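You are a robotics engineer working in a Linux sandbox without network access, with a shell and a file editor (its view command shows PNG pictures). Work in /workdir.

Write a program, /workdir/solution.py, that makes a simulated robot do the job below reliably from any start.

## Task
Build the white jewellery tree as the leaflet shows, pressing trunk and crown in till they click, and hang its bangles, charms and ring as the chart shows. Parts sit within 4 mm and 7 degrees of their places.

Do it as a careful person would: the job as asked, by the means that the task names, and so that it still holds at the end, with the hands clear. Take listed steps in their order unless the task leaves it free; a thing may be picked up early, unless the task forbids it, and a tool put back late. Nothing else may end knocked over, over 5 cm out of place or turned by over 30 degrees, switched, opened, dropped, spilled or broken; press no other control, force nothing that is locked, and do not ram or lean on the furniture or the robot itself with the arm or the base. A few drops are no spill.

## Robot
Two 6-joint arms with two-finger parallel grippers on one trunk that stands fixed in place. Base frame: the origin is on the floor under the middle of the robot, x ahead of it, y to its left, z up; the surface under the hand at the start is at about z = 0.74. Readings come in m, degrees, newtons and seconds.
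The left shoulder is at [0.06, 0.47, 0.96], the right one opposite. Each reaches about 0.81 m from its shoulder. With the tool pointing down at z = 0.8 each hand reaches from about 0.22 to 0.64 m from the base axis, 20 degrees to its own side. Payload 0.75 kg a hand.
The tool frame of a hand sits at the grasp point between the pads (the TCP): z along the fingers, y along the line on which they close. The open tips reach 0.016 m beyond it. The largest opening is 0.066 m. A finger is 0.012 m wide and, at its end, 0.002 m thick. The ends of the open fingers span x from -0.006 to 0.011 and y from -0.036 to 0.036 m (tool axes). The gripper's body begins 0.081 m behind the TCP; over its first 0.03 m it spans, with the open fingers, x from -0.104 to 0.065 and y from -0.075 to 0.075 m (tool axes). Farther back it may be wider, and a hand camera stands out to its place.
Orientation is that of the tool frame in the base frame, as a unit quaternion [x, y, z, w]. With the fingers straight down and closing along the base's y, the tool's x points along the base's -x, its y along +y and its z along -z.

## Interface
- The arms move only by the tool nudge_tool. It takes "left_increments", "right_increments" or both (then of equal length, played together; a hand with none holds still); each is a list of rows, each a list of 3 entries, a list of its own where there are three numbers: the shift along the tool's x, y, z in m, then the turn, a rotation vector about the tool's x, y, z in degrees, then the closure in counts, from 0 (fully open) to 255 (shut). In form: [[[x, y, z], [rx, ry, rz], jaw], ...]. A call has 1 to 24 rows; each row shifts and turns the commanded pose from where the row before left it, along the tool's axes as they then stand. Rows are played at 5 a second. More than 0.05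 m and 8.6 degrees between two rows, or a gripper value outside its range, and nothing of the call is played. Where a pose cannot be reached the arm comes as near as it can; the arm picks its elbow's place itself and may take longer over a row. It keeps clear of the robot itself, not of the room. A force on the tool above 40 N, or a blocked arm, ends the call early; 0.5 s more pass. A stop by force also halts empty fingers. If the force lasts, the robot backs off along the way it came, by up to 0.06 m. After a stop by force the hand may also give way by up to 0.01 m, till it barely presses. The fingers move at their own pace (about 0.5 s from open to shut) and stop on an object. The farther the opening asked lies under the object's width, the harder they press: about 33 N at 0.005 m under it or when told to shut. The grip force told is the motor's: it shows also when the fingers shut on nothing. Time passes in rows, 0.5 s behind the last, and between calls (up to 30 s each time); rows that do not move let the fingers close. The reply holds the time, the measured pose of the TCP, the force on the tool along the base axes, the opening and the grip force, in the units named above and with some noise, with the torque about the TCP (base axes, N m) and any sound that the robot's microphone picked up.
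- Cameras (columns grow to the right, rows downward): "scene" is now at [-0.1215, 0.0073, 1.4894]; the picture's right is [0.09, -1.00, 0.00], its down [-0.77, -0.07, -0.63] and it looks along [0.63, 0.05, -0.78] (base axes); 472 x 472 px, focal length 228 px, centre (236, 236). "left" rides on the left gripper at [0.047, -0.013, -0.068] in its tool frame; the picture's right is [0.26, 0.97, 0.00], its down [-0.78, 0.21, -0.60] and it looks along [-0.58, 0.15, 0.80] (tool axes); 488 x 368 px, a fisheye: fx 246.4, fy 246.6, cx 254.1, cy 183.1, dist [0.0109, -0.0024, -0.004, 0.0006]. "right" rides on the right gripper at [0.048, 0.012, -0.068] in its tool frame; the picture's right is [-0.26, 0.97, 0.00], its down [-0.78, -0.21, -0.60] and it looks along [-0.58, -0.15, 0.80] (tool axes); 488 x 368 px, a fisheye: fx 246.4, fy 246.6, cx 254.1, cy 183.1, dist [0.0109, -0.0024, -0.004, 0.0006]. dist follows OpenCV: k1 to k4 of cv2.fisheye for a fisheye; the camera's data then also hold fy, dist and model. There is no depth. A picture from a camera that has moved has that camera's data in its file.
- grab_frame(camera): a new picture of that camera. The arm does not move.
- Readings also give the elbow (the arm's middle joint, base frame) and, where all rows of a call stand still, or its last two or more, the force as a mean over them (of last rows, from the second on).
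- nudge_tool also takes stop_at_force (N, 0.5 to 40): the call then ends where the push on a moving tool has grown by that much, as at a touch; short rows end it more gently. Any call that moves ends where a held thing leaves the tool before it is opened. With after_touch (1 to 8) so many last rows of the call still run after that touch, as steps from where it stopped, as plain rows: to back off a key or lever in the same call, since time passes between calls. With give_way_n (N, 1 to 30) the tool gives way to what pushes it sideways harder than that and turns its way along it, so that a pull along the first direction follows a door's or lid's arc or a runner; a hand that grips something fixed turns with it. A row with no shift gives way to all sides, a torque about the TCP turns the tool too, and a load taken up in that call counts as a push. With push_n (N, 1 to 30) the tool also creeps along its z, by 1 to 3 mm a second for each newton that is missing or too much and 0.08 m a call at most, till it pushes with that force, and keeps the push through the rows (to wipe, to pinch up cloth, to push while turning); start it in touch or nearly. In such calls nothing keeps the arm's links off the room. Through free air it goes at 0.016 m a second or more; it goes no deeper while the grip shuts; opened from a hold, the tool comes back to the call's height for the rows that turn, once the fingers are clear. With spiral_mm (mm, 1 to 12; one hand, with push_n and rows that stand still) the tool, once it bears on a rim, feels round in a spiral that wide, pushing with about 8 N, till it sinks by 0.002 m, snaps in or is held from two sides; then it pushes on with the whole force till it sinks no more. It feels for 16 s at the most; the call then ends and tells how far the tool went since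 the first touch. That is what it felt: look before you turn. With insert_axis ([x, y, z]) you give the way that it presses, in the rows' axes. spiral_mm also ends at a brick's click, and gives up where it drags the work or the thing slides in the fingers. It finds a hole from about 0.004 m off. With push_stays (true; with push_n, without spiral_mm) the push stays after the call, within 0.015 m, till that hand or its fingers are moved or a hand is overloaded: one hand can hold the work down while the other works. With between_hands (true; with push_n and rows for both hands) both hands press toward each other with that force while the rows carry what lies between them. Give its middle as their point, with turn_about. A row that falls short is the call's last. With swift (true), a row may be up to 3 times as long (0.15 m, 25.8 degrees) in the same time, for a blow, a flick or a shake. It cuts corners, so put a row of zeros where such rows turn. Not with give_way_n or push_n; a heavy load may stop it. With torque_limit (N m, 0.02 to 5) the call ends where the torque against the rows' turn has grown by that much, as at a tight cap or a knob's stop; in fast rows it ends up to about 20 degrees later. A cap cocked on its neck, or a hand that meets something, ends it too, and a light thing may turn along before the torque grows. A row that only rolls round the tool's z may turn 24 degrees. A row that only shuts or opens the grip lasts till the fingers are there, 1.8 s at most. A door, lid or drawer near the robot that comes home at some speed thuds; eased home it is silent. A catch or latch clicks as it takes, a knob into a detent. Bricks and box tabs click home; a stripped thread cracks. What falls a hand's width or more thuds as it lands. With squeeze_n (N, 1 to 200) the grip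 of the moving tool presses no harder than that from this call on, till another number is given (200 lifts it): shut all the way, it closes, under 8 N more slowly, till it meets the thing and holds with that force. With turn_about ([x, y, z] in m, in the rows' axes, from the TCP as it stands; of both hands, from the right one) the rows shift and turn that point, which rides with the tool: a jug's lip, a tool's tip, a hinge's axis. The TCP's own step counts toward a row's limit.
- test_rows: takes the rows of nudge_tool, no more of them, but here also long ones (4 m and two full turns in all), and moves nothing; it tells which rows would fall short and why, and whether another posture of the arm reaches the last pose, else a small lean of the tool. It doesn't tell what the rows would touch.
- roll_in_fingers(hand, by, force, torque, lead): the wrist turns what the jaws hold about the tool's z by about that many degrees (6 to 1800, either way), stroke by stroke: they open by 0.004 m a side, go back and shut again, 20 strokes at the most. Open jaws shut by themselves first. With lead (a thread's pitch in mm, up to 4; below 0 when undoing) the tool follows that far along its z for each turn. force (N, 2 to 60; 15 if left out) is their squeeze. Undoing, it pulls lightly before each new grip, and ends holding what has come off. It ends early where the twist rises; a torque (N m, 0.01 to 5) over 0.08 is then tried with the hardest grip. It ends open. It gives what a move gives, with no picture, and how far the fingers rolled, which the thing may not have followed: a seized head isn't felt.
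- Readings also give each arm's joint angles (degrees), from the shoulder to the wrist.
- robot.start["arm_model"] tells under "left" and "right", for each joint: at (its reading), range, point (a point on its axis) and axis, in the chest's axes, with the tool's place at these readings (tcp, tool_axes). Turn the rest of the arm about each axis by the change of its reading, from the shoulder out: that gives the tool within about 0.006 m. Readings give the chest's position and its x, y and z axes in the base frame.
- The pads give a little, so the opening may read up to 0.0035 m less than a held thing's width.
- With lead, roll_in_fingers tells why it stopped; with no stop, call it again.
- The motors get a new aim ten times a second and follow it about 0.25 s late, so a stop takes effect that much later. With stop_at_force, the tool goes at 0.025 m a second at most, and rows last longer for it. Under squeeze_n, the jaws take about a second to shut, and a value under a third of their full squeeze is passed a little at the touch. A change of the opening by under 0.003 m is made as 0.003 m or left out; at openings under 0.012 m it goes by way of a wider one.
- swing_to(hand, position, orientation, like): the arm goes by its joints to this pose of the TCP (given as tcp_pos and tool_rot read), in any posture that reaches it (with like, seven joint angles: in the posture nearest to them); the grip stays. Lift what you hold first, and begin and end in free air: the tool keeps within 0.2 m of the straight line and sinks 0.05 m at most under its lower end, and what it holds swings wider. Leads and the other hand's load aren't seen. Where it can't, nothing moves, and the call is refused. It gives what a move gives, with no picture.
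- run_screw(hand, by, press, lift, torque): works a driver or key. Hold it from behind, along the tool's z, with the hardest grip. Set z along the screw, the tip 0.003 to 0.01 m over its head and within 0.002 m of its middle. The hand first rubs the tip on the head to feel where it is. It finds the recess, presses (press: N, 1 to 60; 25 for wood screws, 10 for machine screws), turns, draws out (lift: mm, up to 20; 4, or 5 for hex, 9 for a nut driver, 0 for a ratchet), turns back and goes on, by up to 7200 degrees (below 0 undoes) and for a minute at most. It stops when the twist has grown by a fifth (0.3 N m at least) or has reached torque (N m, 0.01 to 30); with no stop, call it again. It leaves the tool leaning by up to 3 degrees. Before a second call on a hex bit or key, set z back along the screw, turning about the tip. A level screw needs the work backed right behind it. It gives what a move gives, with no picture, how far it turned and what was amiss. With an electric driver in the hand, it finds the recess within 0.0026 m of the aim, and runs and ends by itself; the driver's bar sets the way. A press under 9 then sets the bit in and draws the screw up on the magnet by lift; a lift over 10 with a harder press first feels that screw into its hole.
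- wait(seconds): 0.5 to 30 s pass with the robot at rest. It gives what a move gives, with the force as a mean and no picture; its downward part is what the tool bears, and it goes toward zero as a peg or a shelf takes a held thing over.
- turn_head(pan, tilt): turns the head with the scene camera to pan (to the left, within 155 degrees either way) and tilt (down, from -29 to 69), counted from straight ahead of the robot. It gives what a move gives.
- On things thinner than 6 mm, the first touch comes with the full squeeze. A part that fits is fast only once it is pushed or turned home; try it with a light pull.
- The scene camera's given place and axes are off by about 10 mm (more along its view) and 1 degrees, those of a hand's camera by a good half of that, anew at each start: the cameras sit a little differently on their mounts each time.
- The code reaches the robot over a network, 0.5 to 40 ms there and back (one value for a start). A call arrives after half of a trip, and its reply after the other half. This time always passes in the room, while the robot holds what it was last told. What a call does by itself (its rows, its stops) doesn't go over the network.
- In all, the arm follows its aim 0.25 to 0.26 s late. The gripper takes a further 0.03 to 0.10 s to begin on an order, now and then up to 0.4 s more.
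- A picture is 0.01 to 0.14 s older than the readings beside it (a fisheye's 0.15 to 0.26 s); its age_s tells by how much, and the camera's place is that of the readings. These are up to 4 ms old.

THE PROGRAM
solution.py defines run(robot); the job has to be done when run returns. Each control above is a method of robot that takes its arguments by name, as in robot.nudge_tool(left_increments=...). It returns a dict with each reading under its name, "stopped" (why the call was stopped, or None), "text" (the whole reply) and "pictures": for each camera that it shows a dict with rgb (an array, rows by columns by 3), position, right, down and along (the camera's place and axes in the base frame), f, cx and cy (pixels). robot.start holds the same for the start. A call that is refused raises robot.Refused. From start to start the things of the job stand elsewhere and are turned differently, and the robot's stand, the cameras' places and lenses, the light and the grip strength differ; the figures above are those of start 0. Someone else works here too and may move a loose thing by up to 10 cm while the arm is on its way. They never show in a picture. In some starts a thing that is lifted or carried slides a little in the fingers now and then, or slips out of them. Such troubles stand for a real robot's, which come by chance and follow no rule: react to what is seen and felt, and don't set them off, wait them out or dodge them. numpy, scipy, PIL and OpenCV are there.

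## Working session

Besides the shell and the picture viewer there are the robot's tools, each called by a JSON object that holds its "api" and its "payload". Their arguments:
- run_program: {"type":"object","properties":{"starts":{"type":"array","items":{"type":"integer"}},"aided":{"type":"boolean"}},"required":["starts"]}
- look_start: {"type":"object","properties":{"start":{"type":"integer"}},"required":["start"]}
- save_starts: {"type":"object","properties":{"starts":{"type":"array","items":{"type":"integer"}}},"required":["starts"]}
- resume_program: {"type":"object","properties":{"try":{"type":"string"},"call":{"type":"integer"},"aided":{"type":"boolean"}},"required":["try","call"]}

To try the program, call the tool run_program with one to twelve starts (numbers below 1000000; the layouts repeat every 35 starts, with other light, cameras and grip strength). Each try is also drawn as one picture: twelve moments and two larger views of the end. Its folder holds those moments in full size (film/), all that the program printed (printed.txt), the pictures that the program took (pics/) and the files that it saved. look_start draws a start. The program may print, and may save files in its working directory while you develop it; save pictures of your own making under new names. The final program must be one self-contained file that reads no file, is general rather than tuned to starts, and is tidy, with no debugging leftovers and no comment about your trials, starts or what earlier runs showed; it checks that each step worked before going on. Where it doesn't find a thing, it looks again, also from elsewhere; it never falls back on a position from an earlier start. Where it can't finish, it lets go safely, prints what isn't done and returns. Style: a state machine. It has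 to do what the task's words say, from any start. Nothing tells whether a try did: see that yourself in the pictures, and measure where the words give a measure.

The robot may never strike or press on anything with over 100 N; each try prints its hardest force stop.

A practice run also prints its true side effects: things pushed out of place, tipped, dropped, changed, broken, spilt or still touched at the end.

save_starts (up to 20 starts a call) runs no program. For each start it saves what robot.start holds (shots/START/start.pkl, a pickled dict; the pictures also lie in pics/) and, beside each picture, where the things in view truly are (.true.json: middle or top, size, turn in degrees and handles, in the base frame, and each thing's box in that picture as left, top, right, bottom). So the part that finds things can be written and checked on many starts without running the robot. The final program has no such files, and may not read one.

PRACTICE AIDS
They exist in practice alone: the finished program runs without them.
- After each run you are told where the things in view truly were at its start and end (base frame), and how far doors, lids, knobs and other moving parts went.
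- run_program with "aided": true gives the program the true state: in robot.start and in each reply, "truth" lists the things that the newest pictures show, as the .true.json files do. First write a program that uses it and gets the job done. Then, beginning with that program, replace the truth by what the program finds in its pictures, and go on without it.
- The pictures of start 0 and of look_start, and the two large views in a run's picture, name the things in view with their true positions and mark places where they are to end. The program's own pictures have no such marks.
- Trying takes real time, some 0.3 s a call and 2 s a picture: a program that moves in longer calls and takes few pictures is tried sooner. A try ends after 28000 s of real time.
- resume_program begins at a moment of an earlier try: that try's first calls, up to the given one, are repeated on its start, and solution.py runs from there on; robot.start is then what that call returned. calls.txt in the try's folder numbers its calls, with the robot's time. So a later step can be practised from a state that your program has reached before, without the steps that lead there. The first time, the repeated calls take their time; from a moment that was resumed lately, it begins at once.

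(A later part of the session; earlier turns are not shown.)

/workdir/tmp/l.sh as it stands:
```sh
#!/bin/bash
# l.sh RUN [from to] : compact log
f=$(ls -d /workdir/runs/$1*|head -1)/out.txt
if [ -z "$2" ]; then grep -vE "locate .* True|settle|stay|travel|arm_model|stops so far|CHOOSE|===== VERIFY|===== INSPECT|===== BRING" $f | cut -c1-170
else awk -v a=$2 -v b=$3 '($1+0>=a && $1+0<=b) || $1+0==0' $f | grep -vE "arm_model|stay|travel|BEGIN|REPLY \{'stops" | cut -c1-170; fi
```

```bash
cd /workdir; tmp/l.sh 016 | grep -v "locate camera" | cut -c1-160
```

```text
 253  344.0 first [-1.7   2.4  20.22] [-0.77  2.23 19.37] tilt [ 1.08 -1.12 -1.28] slip [-0.66 -0.14  2.  ] [-0.9, 1.8, -4.9] [0. 0. 0.]
 253  344.0 BIAS (0, 0)
 258  347.0 hover [ 0.26  0.07 18.36] [ 0.05  0.33 17.48] tilt [0.81 0.05 0.07] slip [-0.21 -0.01 -0.04] [-9.4, 8.2, -1.3] [0. 0. 0.]
 261  348.1 down [-0.38  0.13 14.14] [-0.25 -0.27 14.81] tilt [ 0.77  0.34 -0.21] slip [ 0.05 -0.21  0.12] [-7.2, 6.2, 0.5] [0. 0. 0.]
 264  349.2 down [ 0.2   0.17 13.07] [ 0.48  0.14 13.12] tilt [ 0.77  0.57 -0.09] slip [ 0.15  0.04 -0.04] [-6.1, 5.2, -0.1] [0. 0. 0.]
 267  350.3 down [ 0.49 -0.04 12.88] [ 0.4   0.16 13.08] tilt [ 1.18  0.55 -0.07] slip [-0.04  0.2   0.03] [-9.3, 9.2, 0.5] [0. 0. 0.]
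 270  351.4 down [ 0.6   0.1  13.19] [ 0.37 -0.18 13.03] tilt [ 0.94  0.52 -0.2 ] slip [ 0.12 -0.24  0.1 ] [-3.3, 4.2, 5.6] [0. 1. 0.]
 273  352.5 down [ 0.65 -0.26 13.03] [ 0.48  0.03 13.06] tilt [ 1.08  0.39 -0.1 ] slip [-0.04  0.17  0.04] [-4.8, 6.4, 7.6] [1. 2. 0.]
 276  353.6 down [ 0.69 -0.23 13.3 ] [ 0.39 -0.01 13.12] tilt [ 1.05  0.89 -0.12] slip [ 0.42  0.03 -0.15] [-6.0, 7.3, 6.1] [0. 3. 0.]
 279  354.8 down [ 0.52  0.06 12.99] [ 0.27 -0.25 13.02] tilt [ 1.07  1.19 -0.04] slip [ 0.25 -0.08 -0.16] [-10.1, 10.5, 6.3] [1. 0. 0.]
 282  355.9 down [ 0.64 -0.07 12.98] [ 0.5  -0.18 13.04] tilt [ 1.18  1.1  -0.26] slip [ 0.33 -0.11 -0.08] [-3.0, 4.4, 7.4] [0. 1. 0.]
 285  357.0 down [ 1.05  0.06 13.09] [ 0.45  0.03 13.06] tilt [ 1.54  0.97 -0.05] slip [ 0.43  0.05 -0.37] [-6.4, 6.2, 7.7] [0. 2. 0.]
 288  358.1 down [ 0.49  0.06 13.05] [ 0.16 -0.05 13.18] tilt [ 1.64  1.33 -0.  ] slip [ 0.36  0.03 -0.27] [-5.0, 7.3, 10.1] [1. 3. 0.]
 291  359.2 down [ 0.56  0.53 12.96] [ 0.35  0.03 13.22] tilt [ 1.21  1.38 -0.15] slip [ 0.34 -0.65 -0.15] [-9.5, 9.0, 8.1] [0. 4. 0.]
 295  361.4 out [-1.41  1.22 19.86] [-1.11  1.09 20.09] tilt [ 1.59  1.54 -0.06] slip [-0.03 -0.14 -0.18] [-0.6, 2.1, -1.0] [0. 0. 0.]
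 295  361.4 BIAS (0.8, 0)
 302  366.2 hover [-0.29  1.86 17.34] [-0.17  1.86 17.45] tilt [0.17 0.38 0.1 ] slip [ 0.13 -0.01 -0.24] [9.1, -9.7, -1.4] [0. 0. 0.]
 305  367.3 down [-0.34  1.12 14.64] [ 0.1   1.33 15.15] tilt [-0.38 -0.2   0.16] slip [-0.26  0.01  0.1 ] [8.8, -8.3, -1.1] [0. 0. 0.]
 308  368.5 down [ 0.55  0.36 14.17] [ 0.19  0.46 13.74] tilt [-0.59 -0.86 -0.11] slip [-0.15  0.21  0.22] [7.5, -8.5, -0.5] [0. 0. 0.]
 311  369.6 down [ 0.12 -0.37 13.53] [-0.04 -0.71 13.42] tilt [-1.5  -0.4  -0.15] slip [ 0.34 -0.31 -0.28] [8.1, -8.7, -0.4] [0. 0. 0.]
 314  370.7 down [ 0.14 -0.5  13.14] [ 0.12 -0.31 13.11] tilt [-1.44 -0.54 -0.05] slip [-0.04  0.29  0.04] [8.2, -9.2, 0.6] [0. 0. 0.]
 317  371.9 down [-0.13 -0.11 12.68] [ 0.05 -0.01 12.88] tilt [-1.61 -0.96 -0.06] slip [-0.36 -0.06  0.21] [6.9, -9.0, 1.4] [0. 0. 0.]
 320  373.0 down [ 0.32  0.25 11.05] [-0.03 -0.14 12.36] tilt [-0.78 -0.13  0.05] slip [ 0.31 -0.26 -0.02] [-8.9, 8.3, 0.0] [1. 0. 0.]
 323  374.1 down [ 0.36 -0.18 11.19] [0.18 0.18 9.64] tilt [ 0.   -0.02 -0.14] slip [-0.05  0.22  0.  ] [-11.9, 11.0, 2.4] [0. 0. 0.]
 326  375.2 down [0.08 0.35 5.57] [-0.02 -0.03  6.79] tilt [ 0.33  0.3  -0.08] slip [0.22 0.01 0.06] [-7.3, 7.9, 1.6] [0. 0. 0.]
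 329  376.4 down [ 0.2  -0.38  3.55] [0.05 0.08 2.83] tilt [ 0.81 -0.27 -0.27] slip [-0.42  0.05  0.39] [-4.6, 4.0, 2.4] [0. 0. 0.]
 332  377.5 down [-0.08  0.13  0.36] [1.18 0.71 0.15] tilt [ 0.7  -1.33  0.03] slip [-1.3  -0.09  0.49] [-4.5, 4.8, 3.0] [0. 0. 0.]
 336  380.3 out [ 2.87  2.73 24.58] [ 1.92  2.07 24.4 ] tilt [0.34 0.37 0.24] slip [ 1.53 -0.44 -1.16] [0.9, -0.3, -0.3] [0. 0. 0.]
 336  380.3 BIAS (0, -1.2)
 343  385.1 hover [ 0.4  -2.43 21.83] [ 0.53 -2.02 21.94] tilt [-0.32 -0.44  0.12] slip [-0.34  0.23  0.1 ] [-3.4, 3.1, -2.2] [0. 0. 0.]
 346  386.3 down [-0.01 -1.85 21.7 ] [ 0.29 -2.69 22.52] tilt [-0.41 -0.18 -0.12] slip [ 0.2  -0.11  0.01] [-5.4, 6.1, 0.4] [0. 1. 0.]
 349  387.4 down [ 0.73 -1.61 20.94] [ 0.82 -0.84 20.12] tilt [ 0.03 -0.39  0.09] slip [-0.27  0.31 -0.08] [0.7, -1.3, 2.8] [0. 0. 0.]
 352  388.5 down [ 0.27 -0.59 16.8 ] [-0.79 -0.82 16.75] tilt [ 0.21  0.32 -0.17] slip [ 0.33 -0.13  0.04] [-4.5, 3.8, 0.4] [0. 0. 0.]
 355  389.7 down [-1.18 -0.1  13.4 ] [-0.84 -0.48 13.55] tilt [ 0.35  0.1  -0.26] slip [-0.28 -0.22  0.34] [-6.5, 6.8, 0.9] [1. 0. 0.]
 358  390.8 down [-0.32 -0.68 13.21] [-0.38 -0.34 13.12] tilt [ 0.44  0.02 -0.09] slip [-0.02  0.2  -0.15] [-9.3, 11.6, 2.9] [0. 0. 0.]
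 361  391.9 down [-0.06 -0.39 13.16] [-0.33 -0.36 13.18] tilt [ 0.5   0.23 -0.09] slip [0.28 0.03 0.02] [-7.8, 7.4, 4.7] [0. 1. 0.]
 364  393.1 down [-0.01 -0.32 13.26] [-0.13 -0.28 13.08] tilt [ 0.55  0.25 -0.26] slip [0.17 0.03 0.01] [-7.5, 9.4, 6.6] [1. 2. 0.]
 367  394.2 down [ 0.59 -1.04 12.93] [-0.16 -0.29 13.07] tilt [ 0.39  0.09 -0.21] slip [0.   0.05 0.03] [-7.2, 8.8, 8.5] [2. 0. 0.]
 370  395.3 down [-0.07 -0.37 13.09] [-0.06 -0.36 13.14] tilt [ 0.33  0.08 -0.28] slip [ 0.04 -0.15  0.08] [-6.5, 9.2, 8.4] [3. 1. 0.]
 373  396.4 down [ 0.82 -0.71 13.23] [-0.13 -0.32 13.14] tilt [ 0.31  0.09 -0.17] slip [0.16 0.15 0.  ] [-6.1, 9.2, 8.7] [4. 2. 0.]
 376  397.5 down [ 0.77 -0.94 13.24] [-0.04 -0.41 13.18] tilt [0.03 0.08 0.07] slip [ 0.03 -0.05 -0.02] [-7.4, 8.0, 10.8] [5. 3. 0.]
 379  398.6 down [ 1.04 -1.12 13.19] [ 0.09 -0.52 13.07] tilt [-0.4   0.1   0.19] slip [ 0.1  -0.14 -0.06] [-3.8, 5.8, 11.9] [6. 0. 0.]
 382  399.8 down [ 0.45 -0.55 13.  ] [ 0.   -0.52 12.94] tilt [0.2  0.21 0.01] slip [ 0.27  0.06 -0.21] [-12.1, 14.6, 7.7] [0. 0. 0.]
 386  402.2 out [-1.55 -2.04 20.86] [-0.85 -1.85 20.97] tilt [0.79 0.26 0.04] slip [-0.13  0.13 -0.22] [4.8, -5.7, 2.1] [0. 0. 0.]
 386  402.2 BIAS (-1.6, 0)
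 391  405.1 hover [-1.15  0.54 19.68] [-1.46  0.83 19.5 ] tilt [ 1.45 -0.19  0.12] slip [-0.46  0.08  0.25] [1.5, -1.4, 0.6] [0. 0. 0.]
 394  406.2 down [-3.64  0.46 15.15] [-3.46  0.67 15.28] tilt [0.85 0.18 0.13] slip [-0.1  -0.36 -0.06] [4.1, -5.6, 2.6] [1. 0. 0.]
 397  407.3 down [-1.66  0.57 13.97] [-2.21  0.23 14.4 ] tilt [ 0.42 -0.13  0.2 ] slip [-0.05  0.13  0.14] [5.5, -5.0, 3.1] [0. 0. 0.]
 400  408.4 down [-0.79 -0.11 13.21] [-0.54  0.02 13.06] tilt [-0.66 -0.33  0.01] slip [-0.39 -0.24  0.06] [5.9, -6.8, 3.2] [0. 0. 0.]
 403  409.5 down [-0.79 -0.08 11.96] [-0.54  0.04 12.09] tilt [-0.69 -0.22  0.19] slip [-0.01  0.08 -0.13] [6.1, -5.5, 1.9] [0. 0. 0.]
 406  410.6 down [-0.89  0.2  10.72] [-0.49 -0.2  10.72] tilt [-1.47 -0.04  0.33] slip [ 0.07 -0.61 -0.28] [7.0, -5.4, 3.1] [1. 0. 0.]
 409  411.6 down [-0.49 -0.01  7.31] [-0.37 -0.46  8.11] tilt [-2.86 -1.24 -0.11] slip [-0.66 -1.22  0.08] [7.0, -6.5, 6.5] [0. 0. 0.]
 412  412.7 down [-0.33 -0.41  4.58] [-0.48 -0.58  5.01] tilt [-1.8  -0.68 -0.7 ] slip [-0.23 -1.37  0.38] [-9.1, 10.3, 4.5] [0. 0. 0.]
 415  413.8 down [-0.62  0.08  0.33] [-0.72 -0.73  0.13] tilt [-0.77  0.68 -0.77] slip [ 0.73 -0.62 -0.13] [-7.3, 9.0, 2.6] [0. 0. 0.]
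 419  416.6 out [-0.47 -1.96 23.69] [-0.09 -0.1  23.04] tilt [ 0.15 -1.17 -1.36] slip [-1.22  1.08  0.77] [-1.2, 3.3, -0.3] [0. 0. 0.]
 419  416.6 BIAS (0, 2)
 426  421.4 hover [-0.44  3.72 19.05] [-0.94  3.82 18.87] tilt [ 0.6  -0.03  0.28] slip [0.04 0.25 0.08] [9.0, -9.6, -0.1] [0. 0. 0.]
 429  422.5 down [-1.32  1.95 15.94] [-1.53  1.86 16.03] tilt [-0.76 -0.23 -0.24] slip [-0.12 -0.52  0.14] [8.4, -9.4, -0.7] [0. 0. 0.]
 432  423.6 down [-1.32  2.28 14.86] [-1.08  2.44 15.09] tilt [-1.04 -0.52 -0.27] slip [-0.2  -0.17  0.13] [9.1, -9.9, 0.1] [0. 0. 0.]
 435  424.7 down [ 0.77  2.3  14.75] [ 0.76  2.34 14.7 ] tilt [-1.71 -0.91  0.19] slip [-0.02  0.05  0.07] [9.2, -9.6, -1.0] [0. 0. 0.]
 438  425.8 down [ 0.81  2.38 14.69] [ 0.85  2.48 14.67] tilt [-2.   -0.92  0.37] slip [ 0.06  0.03 -0.07] [9.8, -10.4, 0.0] [0. 0. 0.]
 441  426.9 down [-0.41  1.34 14.31] [-0.57  1.2  14.47] tilt [-1.34 -0.51 -0.63] slip [-0.34 -0.86  0.24] [-7.5, 8.2, -0.7] [1. 0. 0.]
 444  428.0 down [ 0.08  0.93 13.69] [ 0.01  0.87 13.72] tilt [-0.62 -0.09 -0.2 ] slip [-0.11 -0.05  0.06] [-8.1, 8.9, 1.4] [0. 0. 0.]
 447  429.1 down [ 0.26  0.72 13.64] [-0.11  0.73 13.73] tilt [-0.22  0.12 -0.34] slip [ 0.21 -0.09 -0.02] [-8.2, 8.4, 1.0] [0. 0. 0.]
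 450  430.2 down [-0.01  0.64 13.66] [-0.4   0.35 13.79] tilt [-0.38  0.39 -0.52] slip [ 0.32 -0.22 -0.  ] [-5.3, 5.3, 3.7] [0. 1. 0.]
 453  431.3 down [-0.23  0.17 13.65] [-0.02  0.44 13.44] tilt [-0.11 -0.09  0.01] slip [-0.3   0.09  0.02] [-9.0, 8.2, 4.1] [0. 0. 0.]
 456  432.4 down [-0.03  0.26 13.28] [ 0.06  0.4  13.28] tilt [-0.11 -0.06 -0.13] slip [0.04 0.01 0.02] [-1.4, -0.5, 6.6] [1. 1. 0.]
 459  433.5 down [ 0.15  0.35 13.25] [-0.67 -0.14 13.4 ] tilt [-0.37  0.76 -0.78] slip [ 0.82 -0.38 -0.  ] [-6.9, 5.0, 4.5] [0. 2. 0.]
 462  434.6 down [ 0.76  1.51 12.46] [-0.15  0.06 13.29] tilt [-1.9   1.44 -0.04] slip [ 1.04 -1.93 -0.94] [-5.2, 6.5, 7.2] [0. 0. 0.]
 465  435.7 down [-0.49  1.9   6.98] [-0.12 -0.41  8.74] tilt [-3.01  1.8  -0.52] slip [ 0.76 -3.09 -0.89] [-7.6, 7.3, -0.3] [0. 0. 0.]
 469  438.1 out [-1.05 -0.12 20.9 ] [ 0.01 -0.23 20.78] tilt [-3.4   0.38 -1.05] slip [-1.34 -0.63  0.62] [3.3, -5.1, 0.1] [0. 0. 0.]
 469  438.1 BIAS (0, 0)
 475  442.0 hover [-0.5   0.2  18.25] [-0.82  0.63 17.88] tilt [ 0.11  0.14 -0.23] slip [0.02 0.1  0.06] [-7.5, 9.2, -1.8] [1. 0. 0.]
 478  443.1 down [ 0.1   0.39 16.92] [-0.47  0.05 17.21] tilt [-0.17  0.25 -0.36] slip [ 0.21 -0.37  0.03] [-5.4, 5.8, 0.9] [2. 0. 0.]
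 481  444.2 down [ 0.8  -0.12 16.24] [ 0.68  0.05 15.98] tilt [-0.09 -0.2  -0.1 ] slip [-0.29  0.2   0.1 ] [-4.6, 5.9, 0.5] [3. 0. 0.]
 484  445.3 down [-0.32 -0.51 13.52] [ 0.73 -0.32 13.82] tilt [ 0.41 -0.08  0.19] slip [-0.05  0.36 -0.06] [-8.1, 10.1, -1.3] [0. 0. 0.]
 487  446.4 down [ 0.64 -1.11 13.83] [ 0.09 -0.95 13.43] tilt [ 0.02 -0.1   0.03] slip [-0.06 -0.31  0.14] [-3.4, 2.0, 1.7] [1. 1. 0.]
 490  447.5 down [ 0.15 -0.86 13.31] [-0.1  -1.02 13.43] tilt [ 0.05 -0.03 -0.13] slip [ 0.13 -0.07  0.01] [-5.5, 6.6, 2.6] [2. 2. 0.]
 493  448.6 down [ 0.02 -0.94 13.43] [-0.06 -0.96 13.39] tilt [ 0.05 -0.03 -0.12] slip [ 0.03 -0.04  0.02] [-4.6, 4.5, 4.1] [3. 3. 0.]
 496  449.7 down [ 0.84 -0.85 13.49] [-0.17 -1.14 13.6 ] tilt [-0.18  0.73 -0.42] slip [ 0.87 -0.2   0.08] [-0.4, -0.5, 7.8] [0. 4. 0.]
 500  452.1 out [ 1.89  1.17 23.51] [ 2.62  1.42 23.44] tilt [0.54 0.45 0.04] slip [-0.05  0.48 -0.27] [-2.0, 1.5, -1.1] [0. 0. 0.]
 500  452.1 end wall 610 cpu 15
```

```bash
cd /workdir && ls -la . src exp tmp | head -150 && wc src/*.py
```

```text
.:
total 148
drwxr-xr-x  9 agent agent   4096 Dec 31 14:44 .
drwxr-xr-x 22 root  root    4096 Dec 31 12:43 ..
drwxr-xr-x  2 agent agent   4096 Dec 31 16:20 exp
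-rwxr-xr-x  1 agent agent    871 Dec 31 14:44 mk.py
drwxr-xr-x  2 agent agent   4096 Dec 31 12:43 pics
drwxr-xr-x 24 agent agent   4096 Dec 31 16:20 runs
drwxr-xr-x 42 agent agent   4096 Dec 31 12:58 shots
-rw-r--r--  1 agent agent 103848 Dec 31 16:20 solution.py
drwxr-xr-x  2 agent agent   4096 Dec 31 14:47 src
drwxr-xr-x  3 agent agent   4096 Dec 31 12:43 start0
drwxr-xr-x  3 agent agent   4096 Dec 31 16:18 tmp

exp:
total 60
drwxr-xr-x 2 agent agent 4096 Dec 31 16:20 .
drwxr-xr-x 9 agent agent 4096 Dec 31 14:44 ..
-rw-r--r-- 1 agent agent 2810 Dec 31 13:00 basic.py
-rw-r--r-- 1 agent agent 6774 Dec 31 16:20 dev.py
-rw-r--r-- 1 agent agent 1198 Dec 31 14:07 draw.py
-rw-r--r-- 1 agent agent 1640 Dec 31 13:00 e1.py
-rw-r--r-- 1 agent agent 2149 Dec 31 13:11 e2.py
-rw-r--r-- 1 agent agent 1199 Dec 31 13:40 e3.py
-rw-r--r-- 1 agent agent 2347 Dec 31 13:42 e4.py
-rw-r--r-- 1 agent agent 2471 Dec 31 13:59 e5.py
-rw-r--r-- 1 agent agent  818 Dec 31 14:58 e6.py
-rw-r--r-- 1 agent agent 1172 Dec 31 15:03 e7.py
-rw-r--r-- 1 agent agent 3017 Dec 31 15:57 e8.py
-rw-r--r-- 1 agent agent 1117 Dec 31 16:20 e9.py

src:
total 124
drwxr-xr-x 2 agent agent  4096 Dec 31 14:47 .
drwxr-xr-x 9 agent agent  4096 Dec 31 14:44 ..
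-rw-r--r-- 1 agent agent    43 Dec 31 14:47 ORDER
-rw-r--r-- 1 agent agent 17701 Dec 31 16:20 arm.py
-rw-r--r-- 1 agent agent 10025 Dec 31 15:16 job.py
-rw-r--r-- 1 agent agent  6130 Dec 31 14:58 kin.py
-rw-r--r-- 1 agent agent 14391 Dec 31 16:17 parts.py
-rw-r--r-- 1 agent agent  8321 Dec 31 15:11 plan.py
-rw-r--r-- 1 agent agent 10350 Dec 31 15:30 scene.py
-rw-r--r-- 1 agent agent 13635 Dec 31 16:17 shapes.py
-rw-r--r-- 1 agent agent 14150 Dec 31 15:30 vision.py

tmp:
total 18868
drwxr-xr-x 3 agent agent    4096 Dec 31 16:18 .
drwxr-xr-x 9 agent agent    4096 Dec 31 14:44 ..
-rw-r--r-- 1 agent agent   53503 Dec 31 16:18 a.png
-rw-r--r-- 1 agent agent 4763571 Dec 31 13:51 b.png
-rw-r--r-- 1 agent agent    4611 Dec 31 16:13 b1.pkl
-rw-r--r-- 1 agent agent    1419 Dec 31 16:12 b1.py
-rw-r--r-- 1 agent agent    5180 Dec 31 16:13 b2.pkl
-rw-r--r-- 1 agent agent    2338 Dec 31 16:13 b2.py
-rw-r--r-- 1 agent agent    2986 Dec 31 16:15 b3.pkl
-rw-r--r-- 1 agent agent    2763 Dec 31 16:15 b3.py
-rw-r--r-- 1 agent agent    1880 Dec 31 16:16 b4.py
-rw-r--r-- 1 agent agent    6269 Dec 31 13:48 bodies.pkl
-rw-r--r-- 1 agent agent    3066 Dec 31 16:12 bun.py
-rw-r--r-- 1 agent agent    1117 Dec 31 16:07 d15.py
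drwxr-xr-x 2 agent agent    4096 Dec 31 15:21 dev
-rw-r--r-- 1 agent agent    9850 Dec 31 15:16 e.py
-rw-r--r-- 1 agent agent     331 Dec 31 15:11 ed.py
-rw-r--r-- 1 agent agent    1127 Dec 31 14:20 feas.py
-rw-r--r-- 1 agent agent    1309 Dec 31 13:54 fm.py
-rw-r--r-- 1 agent agent    1112 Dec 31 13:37 k.py
-rw-r--r-- 1 agent agent     420 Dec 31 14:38 k2.py
-rw-r--r-- 1 agent agent  188238 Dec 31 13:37 kd.pkl
-rw-r--r-- 1 agent agent    5242 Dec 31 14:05 kin_old.py
-rwxr-xr-x 1 agent agent     380 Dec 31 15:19 l.sh
-rw-r--r-- 1 agent agent     761 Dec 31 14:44 lib.py
-rw-r--r-- 1 agent agent     457 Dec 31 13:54 m13.pkl
-rw-r--r-- 1 agent agent 3521940 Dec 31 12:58 o0.png
-rw-r--r-- 1 agent agent 3404798 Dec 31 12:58 o1.png
-rw-r--r-- 1 agent agent 3562092 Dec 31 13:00 o2.png
-rw-r--r-- 1 agent agent 3617618 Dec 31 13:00 o3.png
-rw-r--r-- 1 agent agent     751 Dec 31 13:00 ortho.py
-rw-r--r-- 1 agent agent    5251 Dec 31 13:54 par.json
-rw-r--r-- 1 agent agent    8497 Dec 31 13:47 pm.py
-rw-r--r-- 1 agent agent     839 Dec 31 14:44 sh.py
-rw-r--r-- 1 agent agent     803 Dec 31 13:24 sheet.py
-rw-r--r-- 1 agent agent    3571 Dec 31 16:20 t.py
-rw-r--r-- 1 agent agent    1399 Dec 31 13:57 t2.py
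-rw-r--r-- 1 agent agent     720 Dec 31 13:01 undist.py
-rw-r--r-- 1 agent agent     594 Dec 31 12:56 up.py
-rw-r--r-- 1 agent agent   20048 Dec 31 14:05 vision_old.py
-rw-r--r-- 1 agent agent     912 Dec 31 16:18 w.py
-rw-r--r-- 1 agent agent     693 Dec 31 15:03 z.py
  350  2001 17701 src/arm.py
  223   987 10025 src/job.py
  189   899  6130 src/kin.py
  320  1859 14391 src/parts.py
  155   948  8321 src/plan.py
  196  1232 10350 src/scene.py
  267  1902 13635 src/shapes.py
  272  1792 14150 src/vision.py
 1972 11620 94703 total
```

```bash
cd /workdir && cat src/job.py
```

```text
# ---------------------------------------------------------------- the job

State = enum.Enum("State", "BEGIN SURVEY CHOOSE FIND PICK INSPECT HAND_OVER BRING INSERT HANG VERIFY RECOVER FINISH")


def from_side(direction, weight=6):
    """Dislike of lines of sight that differ from a direction."""
    return lambda sights: weight * norm(sights - unit(direction), axis=1)


class Job:
    def __init__(self, robot):
        self.scene = Scene(robot)
        self.state, self.part, self.turn, self.shunned = State.BEGIN, None, None, []

    def run(self):
        while self.state is not State.FINISH:
            dev.checkpoint(self)
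            self.state = getattr(self, self.state.name.lower())()

    @property
    def holder(self):
        return next((arm for arm in self.scene.arms if arm.held), None)

    def begin(self):
        scene = self.scene
        for arm in scene.arms:
            arm.ease()
            arm.travel([PARKED], stay=True)
        view = scene.picture("scene")
        if not find_tray(scene, view):
            raise Setback("the tray is not in sight")
        dev.note("tray", scene.tray.T[:3, 3] * 1e3)
        scene.views.append(view)
        for arm in scene.arms:
            arm.travel([rad([0, 8, 90, 0, 92, 0])], stay=True)
            ok = find_mount(scene, arm)
            dev.note("mount", ok, twist(inv(MOUNT[arm.hand]) @ arm.mount) * U)
        return State.SURVEY

    def survey(self):
        scene = self.scene
        for arm in scene.arms:
            s, whites = -SIDE[arm.hand], []
            for place, sight, distance in (((0, 0.1), (0.2, -0.3), 0.33), ((-0.02, 0.25), (0.3, 0), 0.25), ((-0.12, 0.08), (0, -0.2), 0.22),
                                           ((0.08, 0.05), (0.1, -0.5), 0.25), ((0.05, 0), (0.8, -0.3), 0.25), ((-0.1, 0.2), (-0.2, -0.5), 0.25)):
                view = scene.look_at(arm, apply(scene.tray.T, [place[0], s * place[1], 0]), distance, from_side([sight[0], s * sight[1], -1]))
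                if view:
                    whites += list(white_samples(view, scene.foot))
                    if len(whites) > 10:
                        arm.balance = np.median(whites, 0)
            dev.note(arm.hand, arm.balance, arm.errors[:6] * U, deg(arm.errors[6:12]), arm.errors[12:18] * U, arm.errors[18:] * U)
            scene.move(arm, PARKED)
        for part in scene.parts:
            if part.slot is not None and part.name != "spur":
                part.local, part.found = scene.tray.T @ part.slot, True
                part.doubt(2, 3)
        dev.cheat(scene)
        return State.CHOOSE

    def choose(self):
        self.part = next((part for part in self.scene.parts if not part.placed), None)
        return State.PICK if self.part else State.FINISH

    def pick(self):
        choice = Planner(self.scene, self.part, self.shunned).first_grasp()
        if choice is None:
            raise Setback(f"no hand can take the {self.part.name}")
        lift = self.part.way_out()
        self.take(*choice)
        self.holder.glide(shifted(self.holder.tool.T, lift), pace=0.006)
        self.holder.rest()
        return State.INSPECT

    def inspect(self):
        part, arm = self.part, self.holder
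        part.loosen(2, (3, 6, 3), arm.tool.T)
        if not self.scene.watch(part, arm):
            raise Setback(f"the {part.name} is not seen in the hand")
        cost = Planner(self.scene, part).placing(arm, self.held_grasp())[0][0]
        dev.note("place cost", cost)
        return State.BRING if cost < 20 else State.HAND_OVER

    def hand_over(self):
        scene, giver = self.scene, self.holder
        planner = Planner(scene, self.part, self.shunned)
        for depth in (1, 2):
            cost, grasp, joints = planner.passing(giver, self.held_grasp()[0], depth)
            if joints:
                break
        else:
            raise Setback(f"the {self.part.name} cannot be passed on")
        dev.note("pass", cost, deg(joints))
        scene.move(giver, joints[0])
        self.check_hold(giver)
        self.take(giver.other, grasp, joints[1])
        self.let_go(giver)
        return State.INSPECT

    def bring(self):
        scene, part, arm = self.scene, self.part, self.holder
        _, form, q = Planner(scene, part).placing(arm, self.held_grasp())
        self.turn = inv(part.goal) @ form[0]
        first = self.tool_for(part.way[0])
        scene.move(arm, arm.follow([blend(self.tool_for(part.way[-1]), first, s) for s in (0.3, 0.6, 1)], q[0])[-1])
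        own = unit((part.goal[:3, 3] - arm.camera()[:3, 3])[:2])
        points = [shifted(part.goal, part.support.T[:3, :3] @ offset)[:3, 3] + 0.004 * EZ for offset in part.way]
        goal = scene.vantage(arm.other, np.array(points), 0.11 if part.peg else 0.15,
                             lambda sights: 5 * np.abs(sights[:, :2] @ own) + 6 * np.abs(sights[:, 2] + 0.45))
        if goal is not None:
            arm.other.set_jaws(FULL_OPENING, rest=0)
            scene.move(arm.other, goal)
        return State.INSERT if part.peg else State.HANG

    def insert(self):
        part, arm = self.part, self.holder
        for height, within in ((0.006, 0.0015), (0.003, 0.0009)):
            self.check_hold(arm, arm.other, beside=[part.support])
            dev.note("at", self.offset() * 1e3)
            arm.settle(self.tool_for((part.peg + height) * EZ), within, apply(part.T, -part.peg * EZ))
        force, balks, arm.sounds = 0.5, 0, ""
        while not self.is_home(force):
            height = self.offset()[2]
            if height > part.peg - 0.004:
                balks += 1
                force = min(force + 0.7, 4)
                if balks > 3:
                    self.check_hold(arm, arm.other, beside=[part.support])
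            else:
                force += 4 if part.clicks else 1.5
            if balks > 7 or force > 32 or height < -0.005:
                raise Setback(f"the {part.name} does not go home")
            arm.push(self.tool_for(max(height - 0.003, 0) * EZ), -force * part.support.T[:3, 2])
            dev.note("pushed", force, self.offset() * 1e3, arm.reply[arm.hand + "_contact_force"], arm.opening)
        return self.leave()

    def hang(self):
        part, arm = self.part, self.holder
        for k, offset in enumerate(part.way):
            self.check_hold(arm, arm.other, beside=[part.support])
            dev.note("at", self.offset() * 1e3)
            if k or norm(self.offset() - offset) > part.slack:
                arm.glide(self.tool_for(offset), min(part.slack, 0.002) if k == len(part.way) - 1 else part.slack,
                          part.T[:3, 3], pace=0.007)
        return self.leave()

    def verify(self):
        scene, part = self.scene, self.part
        part.doubt(1.5, 3) if part.peg else part.doubt(5, 8)
        seen = scene.watch(part, *scene.arms)
        dev.note("VERIFY", part.name, seen, self.offset() * 1e3, twist(inv(part.nearest_turn(part.goal)) @ part.T) * U)
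        part.placed = True
        return State.CHOOSE

    # Steps that the states share

    def held_grasp(self):
        return np.array([(inv(self.part.local), self.holder.opening + 0.002, 0)], GRASP)

    def tool_for(self, offset):
        """The tool pose that holds the part at an offset from its place."""
        part = self.part
        return shifted(part.goal @ self.turn, part.support.T[:3, :3] @ offset) @ inv(part.local)

    def offset(self):
        """How far the part, or the tip of its peg, is from its place, in the support's axes."""
        part = self.part
        return (apply(part.T, -part.peg * EZ) - apply(part.goal, -part.peg * EZ)) @ part.support.T[:3, :3]

    def is_home(self, force):
        if self.part.clicks:
            return any(sound in self.holder.sounds for sound in ("snap", "click"))
        return self.offset()[2] < 0.0012

    def check_hold(self, *arms, beside=()):
        self.part.loosen(0.7, (1, 2.5, 1), self.holder.tool.T)
        for support in beside:
            support.loosen(0.1, 0.3 * (support is not self.scene.foot), support.T)
        if not self.scene.watch(self.part, *arms, beside=beside):
            raise Setback(f"the {self.part.name} has shifted in the hand")

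    def widest(self, arm, tool, width):
        """The widest opening for which there is room at a grasp."""
        tools, part = np.array([backed(tool, back) for back in (0, 0.015, 0.03)]), self.part
        openings = np.minimum(width + JAW_SLACK + mm(0, 6, 14), FULL_OPENING)
        room = np.array([[space.hand_room(tools, opening).min() for opening in openings]
                         for space in (self.scene.space(arm, part), Space(arm, part.beads, []))])
        return openings[(room >= np.minimum(room[:, :1], 0.008) - 0.0005).all(0)].max()

    def take(self, arm, grasp, q):
        scene, part = self.scene, self.part
        arm.set_jaws(self.widest(arm, part.T @ grasp["T"], grasp["width"]), rest=0)
        scene.move(arm, arm.follow([backed(part.T @ grasp["T"], back) for back in (0.025, STANDOFF)], q)[-1])
        for back, within in ((0.02, 0.003), (0, 0.0015)):
            part.loosen(1, 1)
            if not scene.watch(part, arm):
                raise Setback(f"the {part.name} is not where it was")
            arm.glide(backed(part.T @ grasp["T"], back), within, pace=0.008)
        arm.set_jaws(0, rest=0)
        arm.rest(4)
        dev.note("grip", arm.hand, arm.opening, grasp["width"], arm.reply[arm.hand + "_grip_force"], apply(grasp["T"], mm(3, 0, 9)) * 1e3)
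        part.attach(arm.tool)
        arm.held, arm.other.held = part, None

    def let_go(self, arm):
        arm.set_jaws(self.widest(arm, arm.tool.T, arm.opening + 0.002), rest=2)
        arm.glide(backed(arm.tool.T, STANDOFF), pace=0.008)
        arm.rest()

    def leave(self):
        part, arm = self.part, self.holder
        arm.rest(1)
        part.attach(part.support)
        arm.held = None
        self.let_go(arm)
        part.local = part.seat @ self.turn
        return State.VERIFY


def run(robot):
    Job(robot).run()
```

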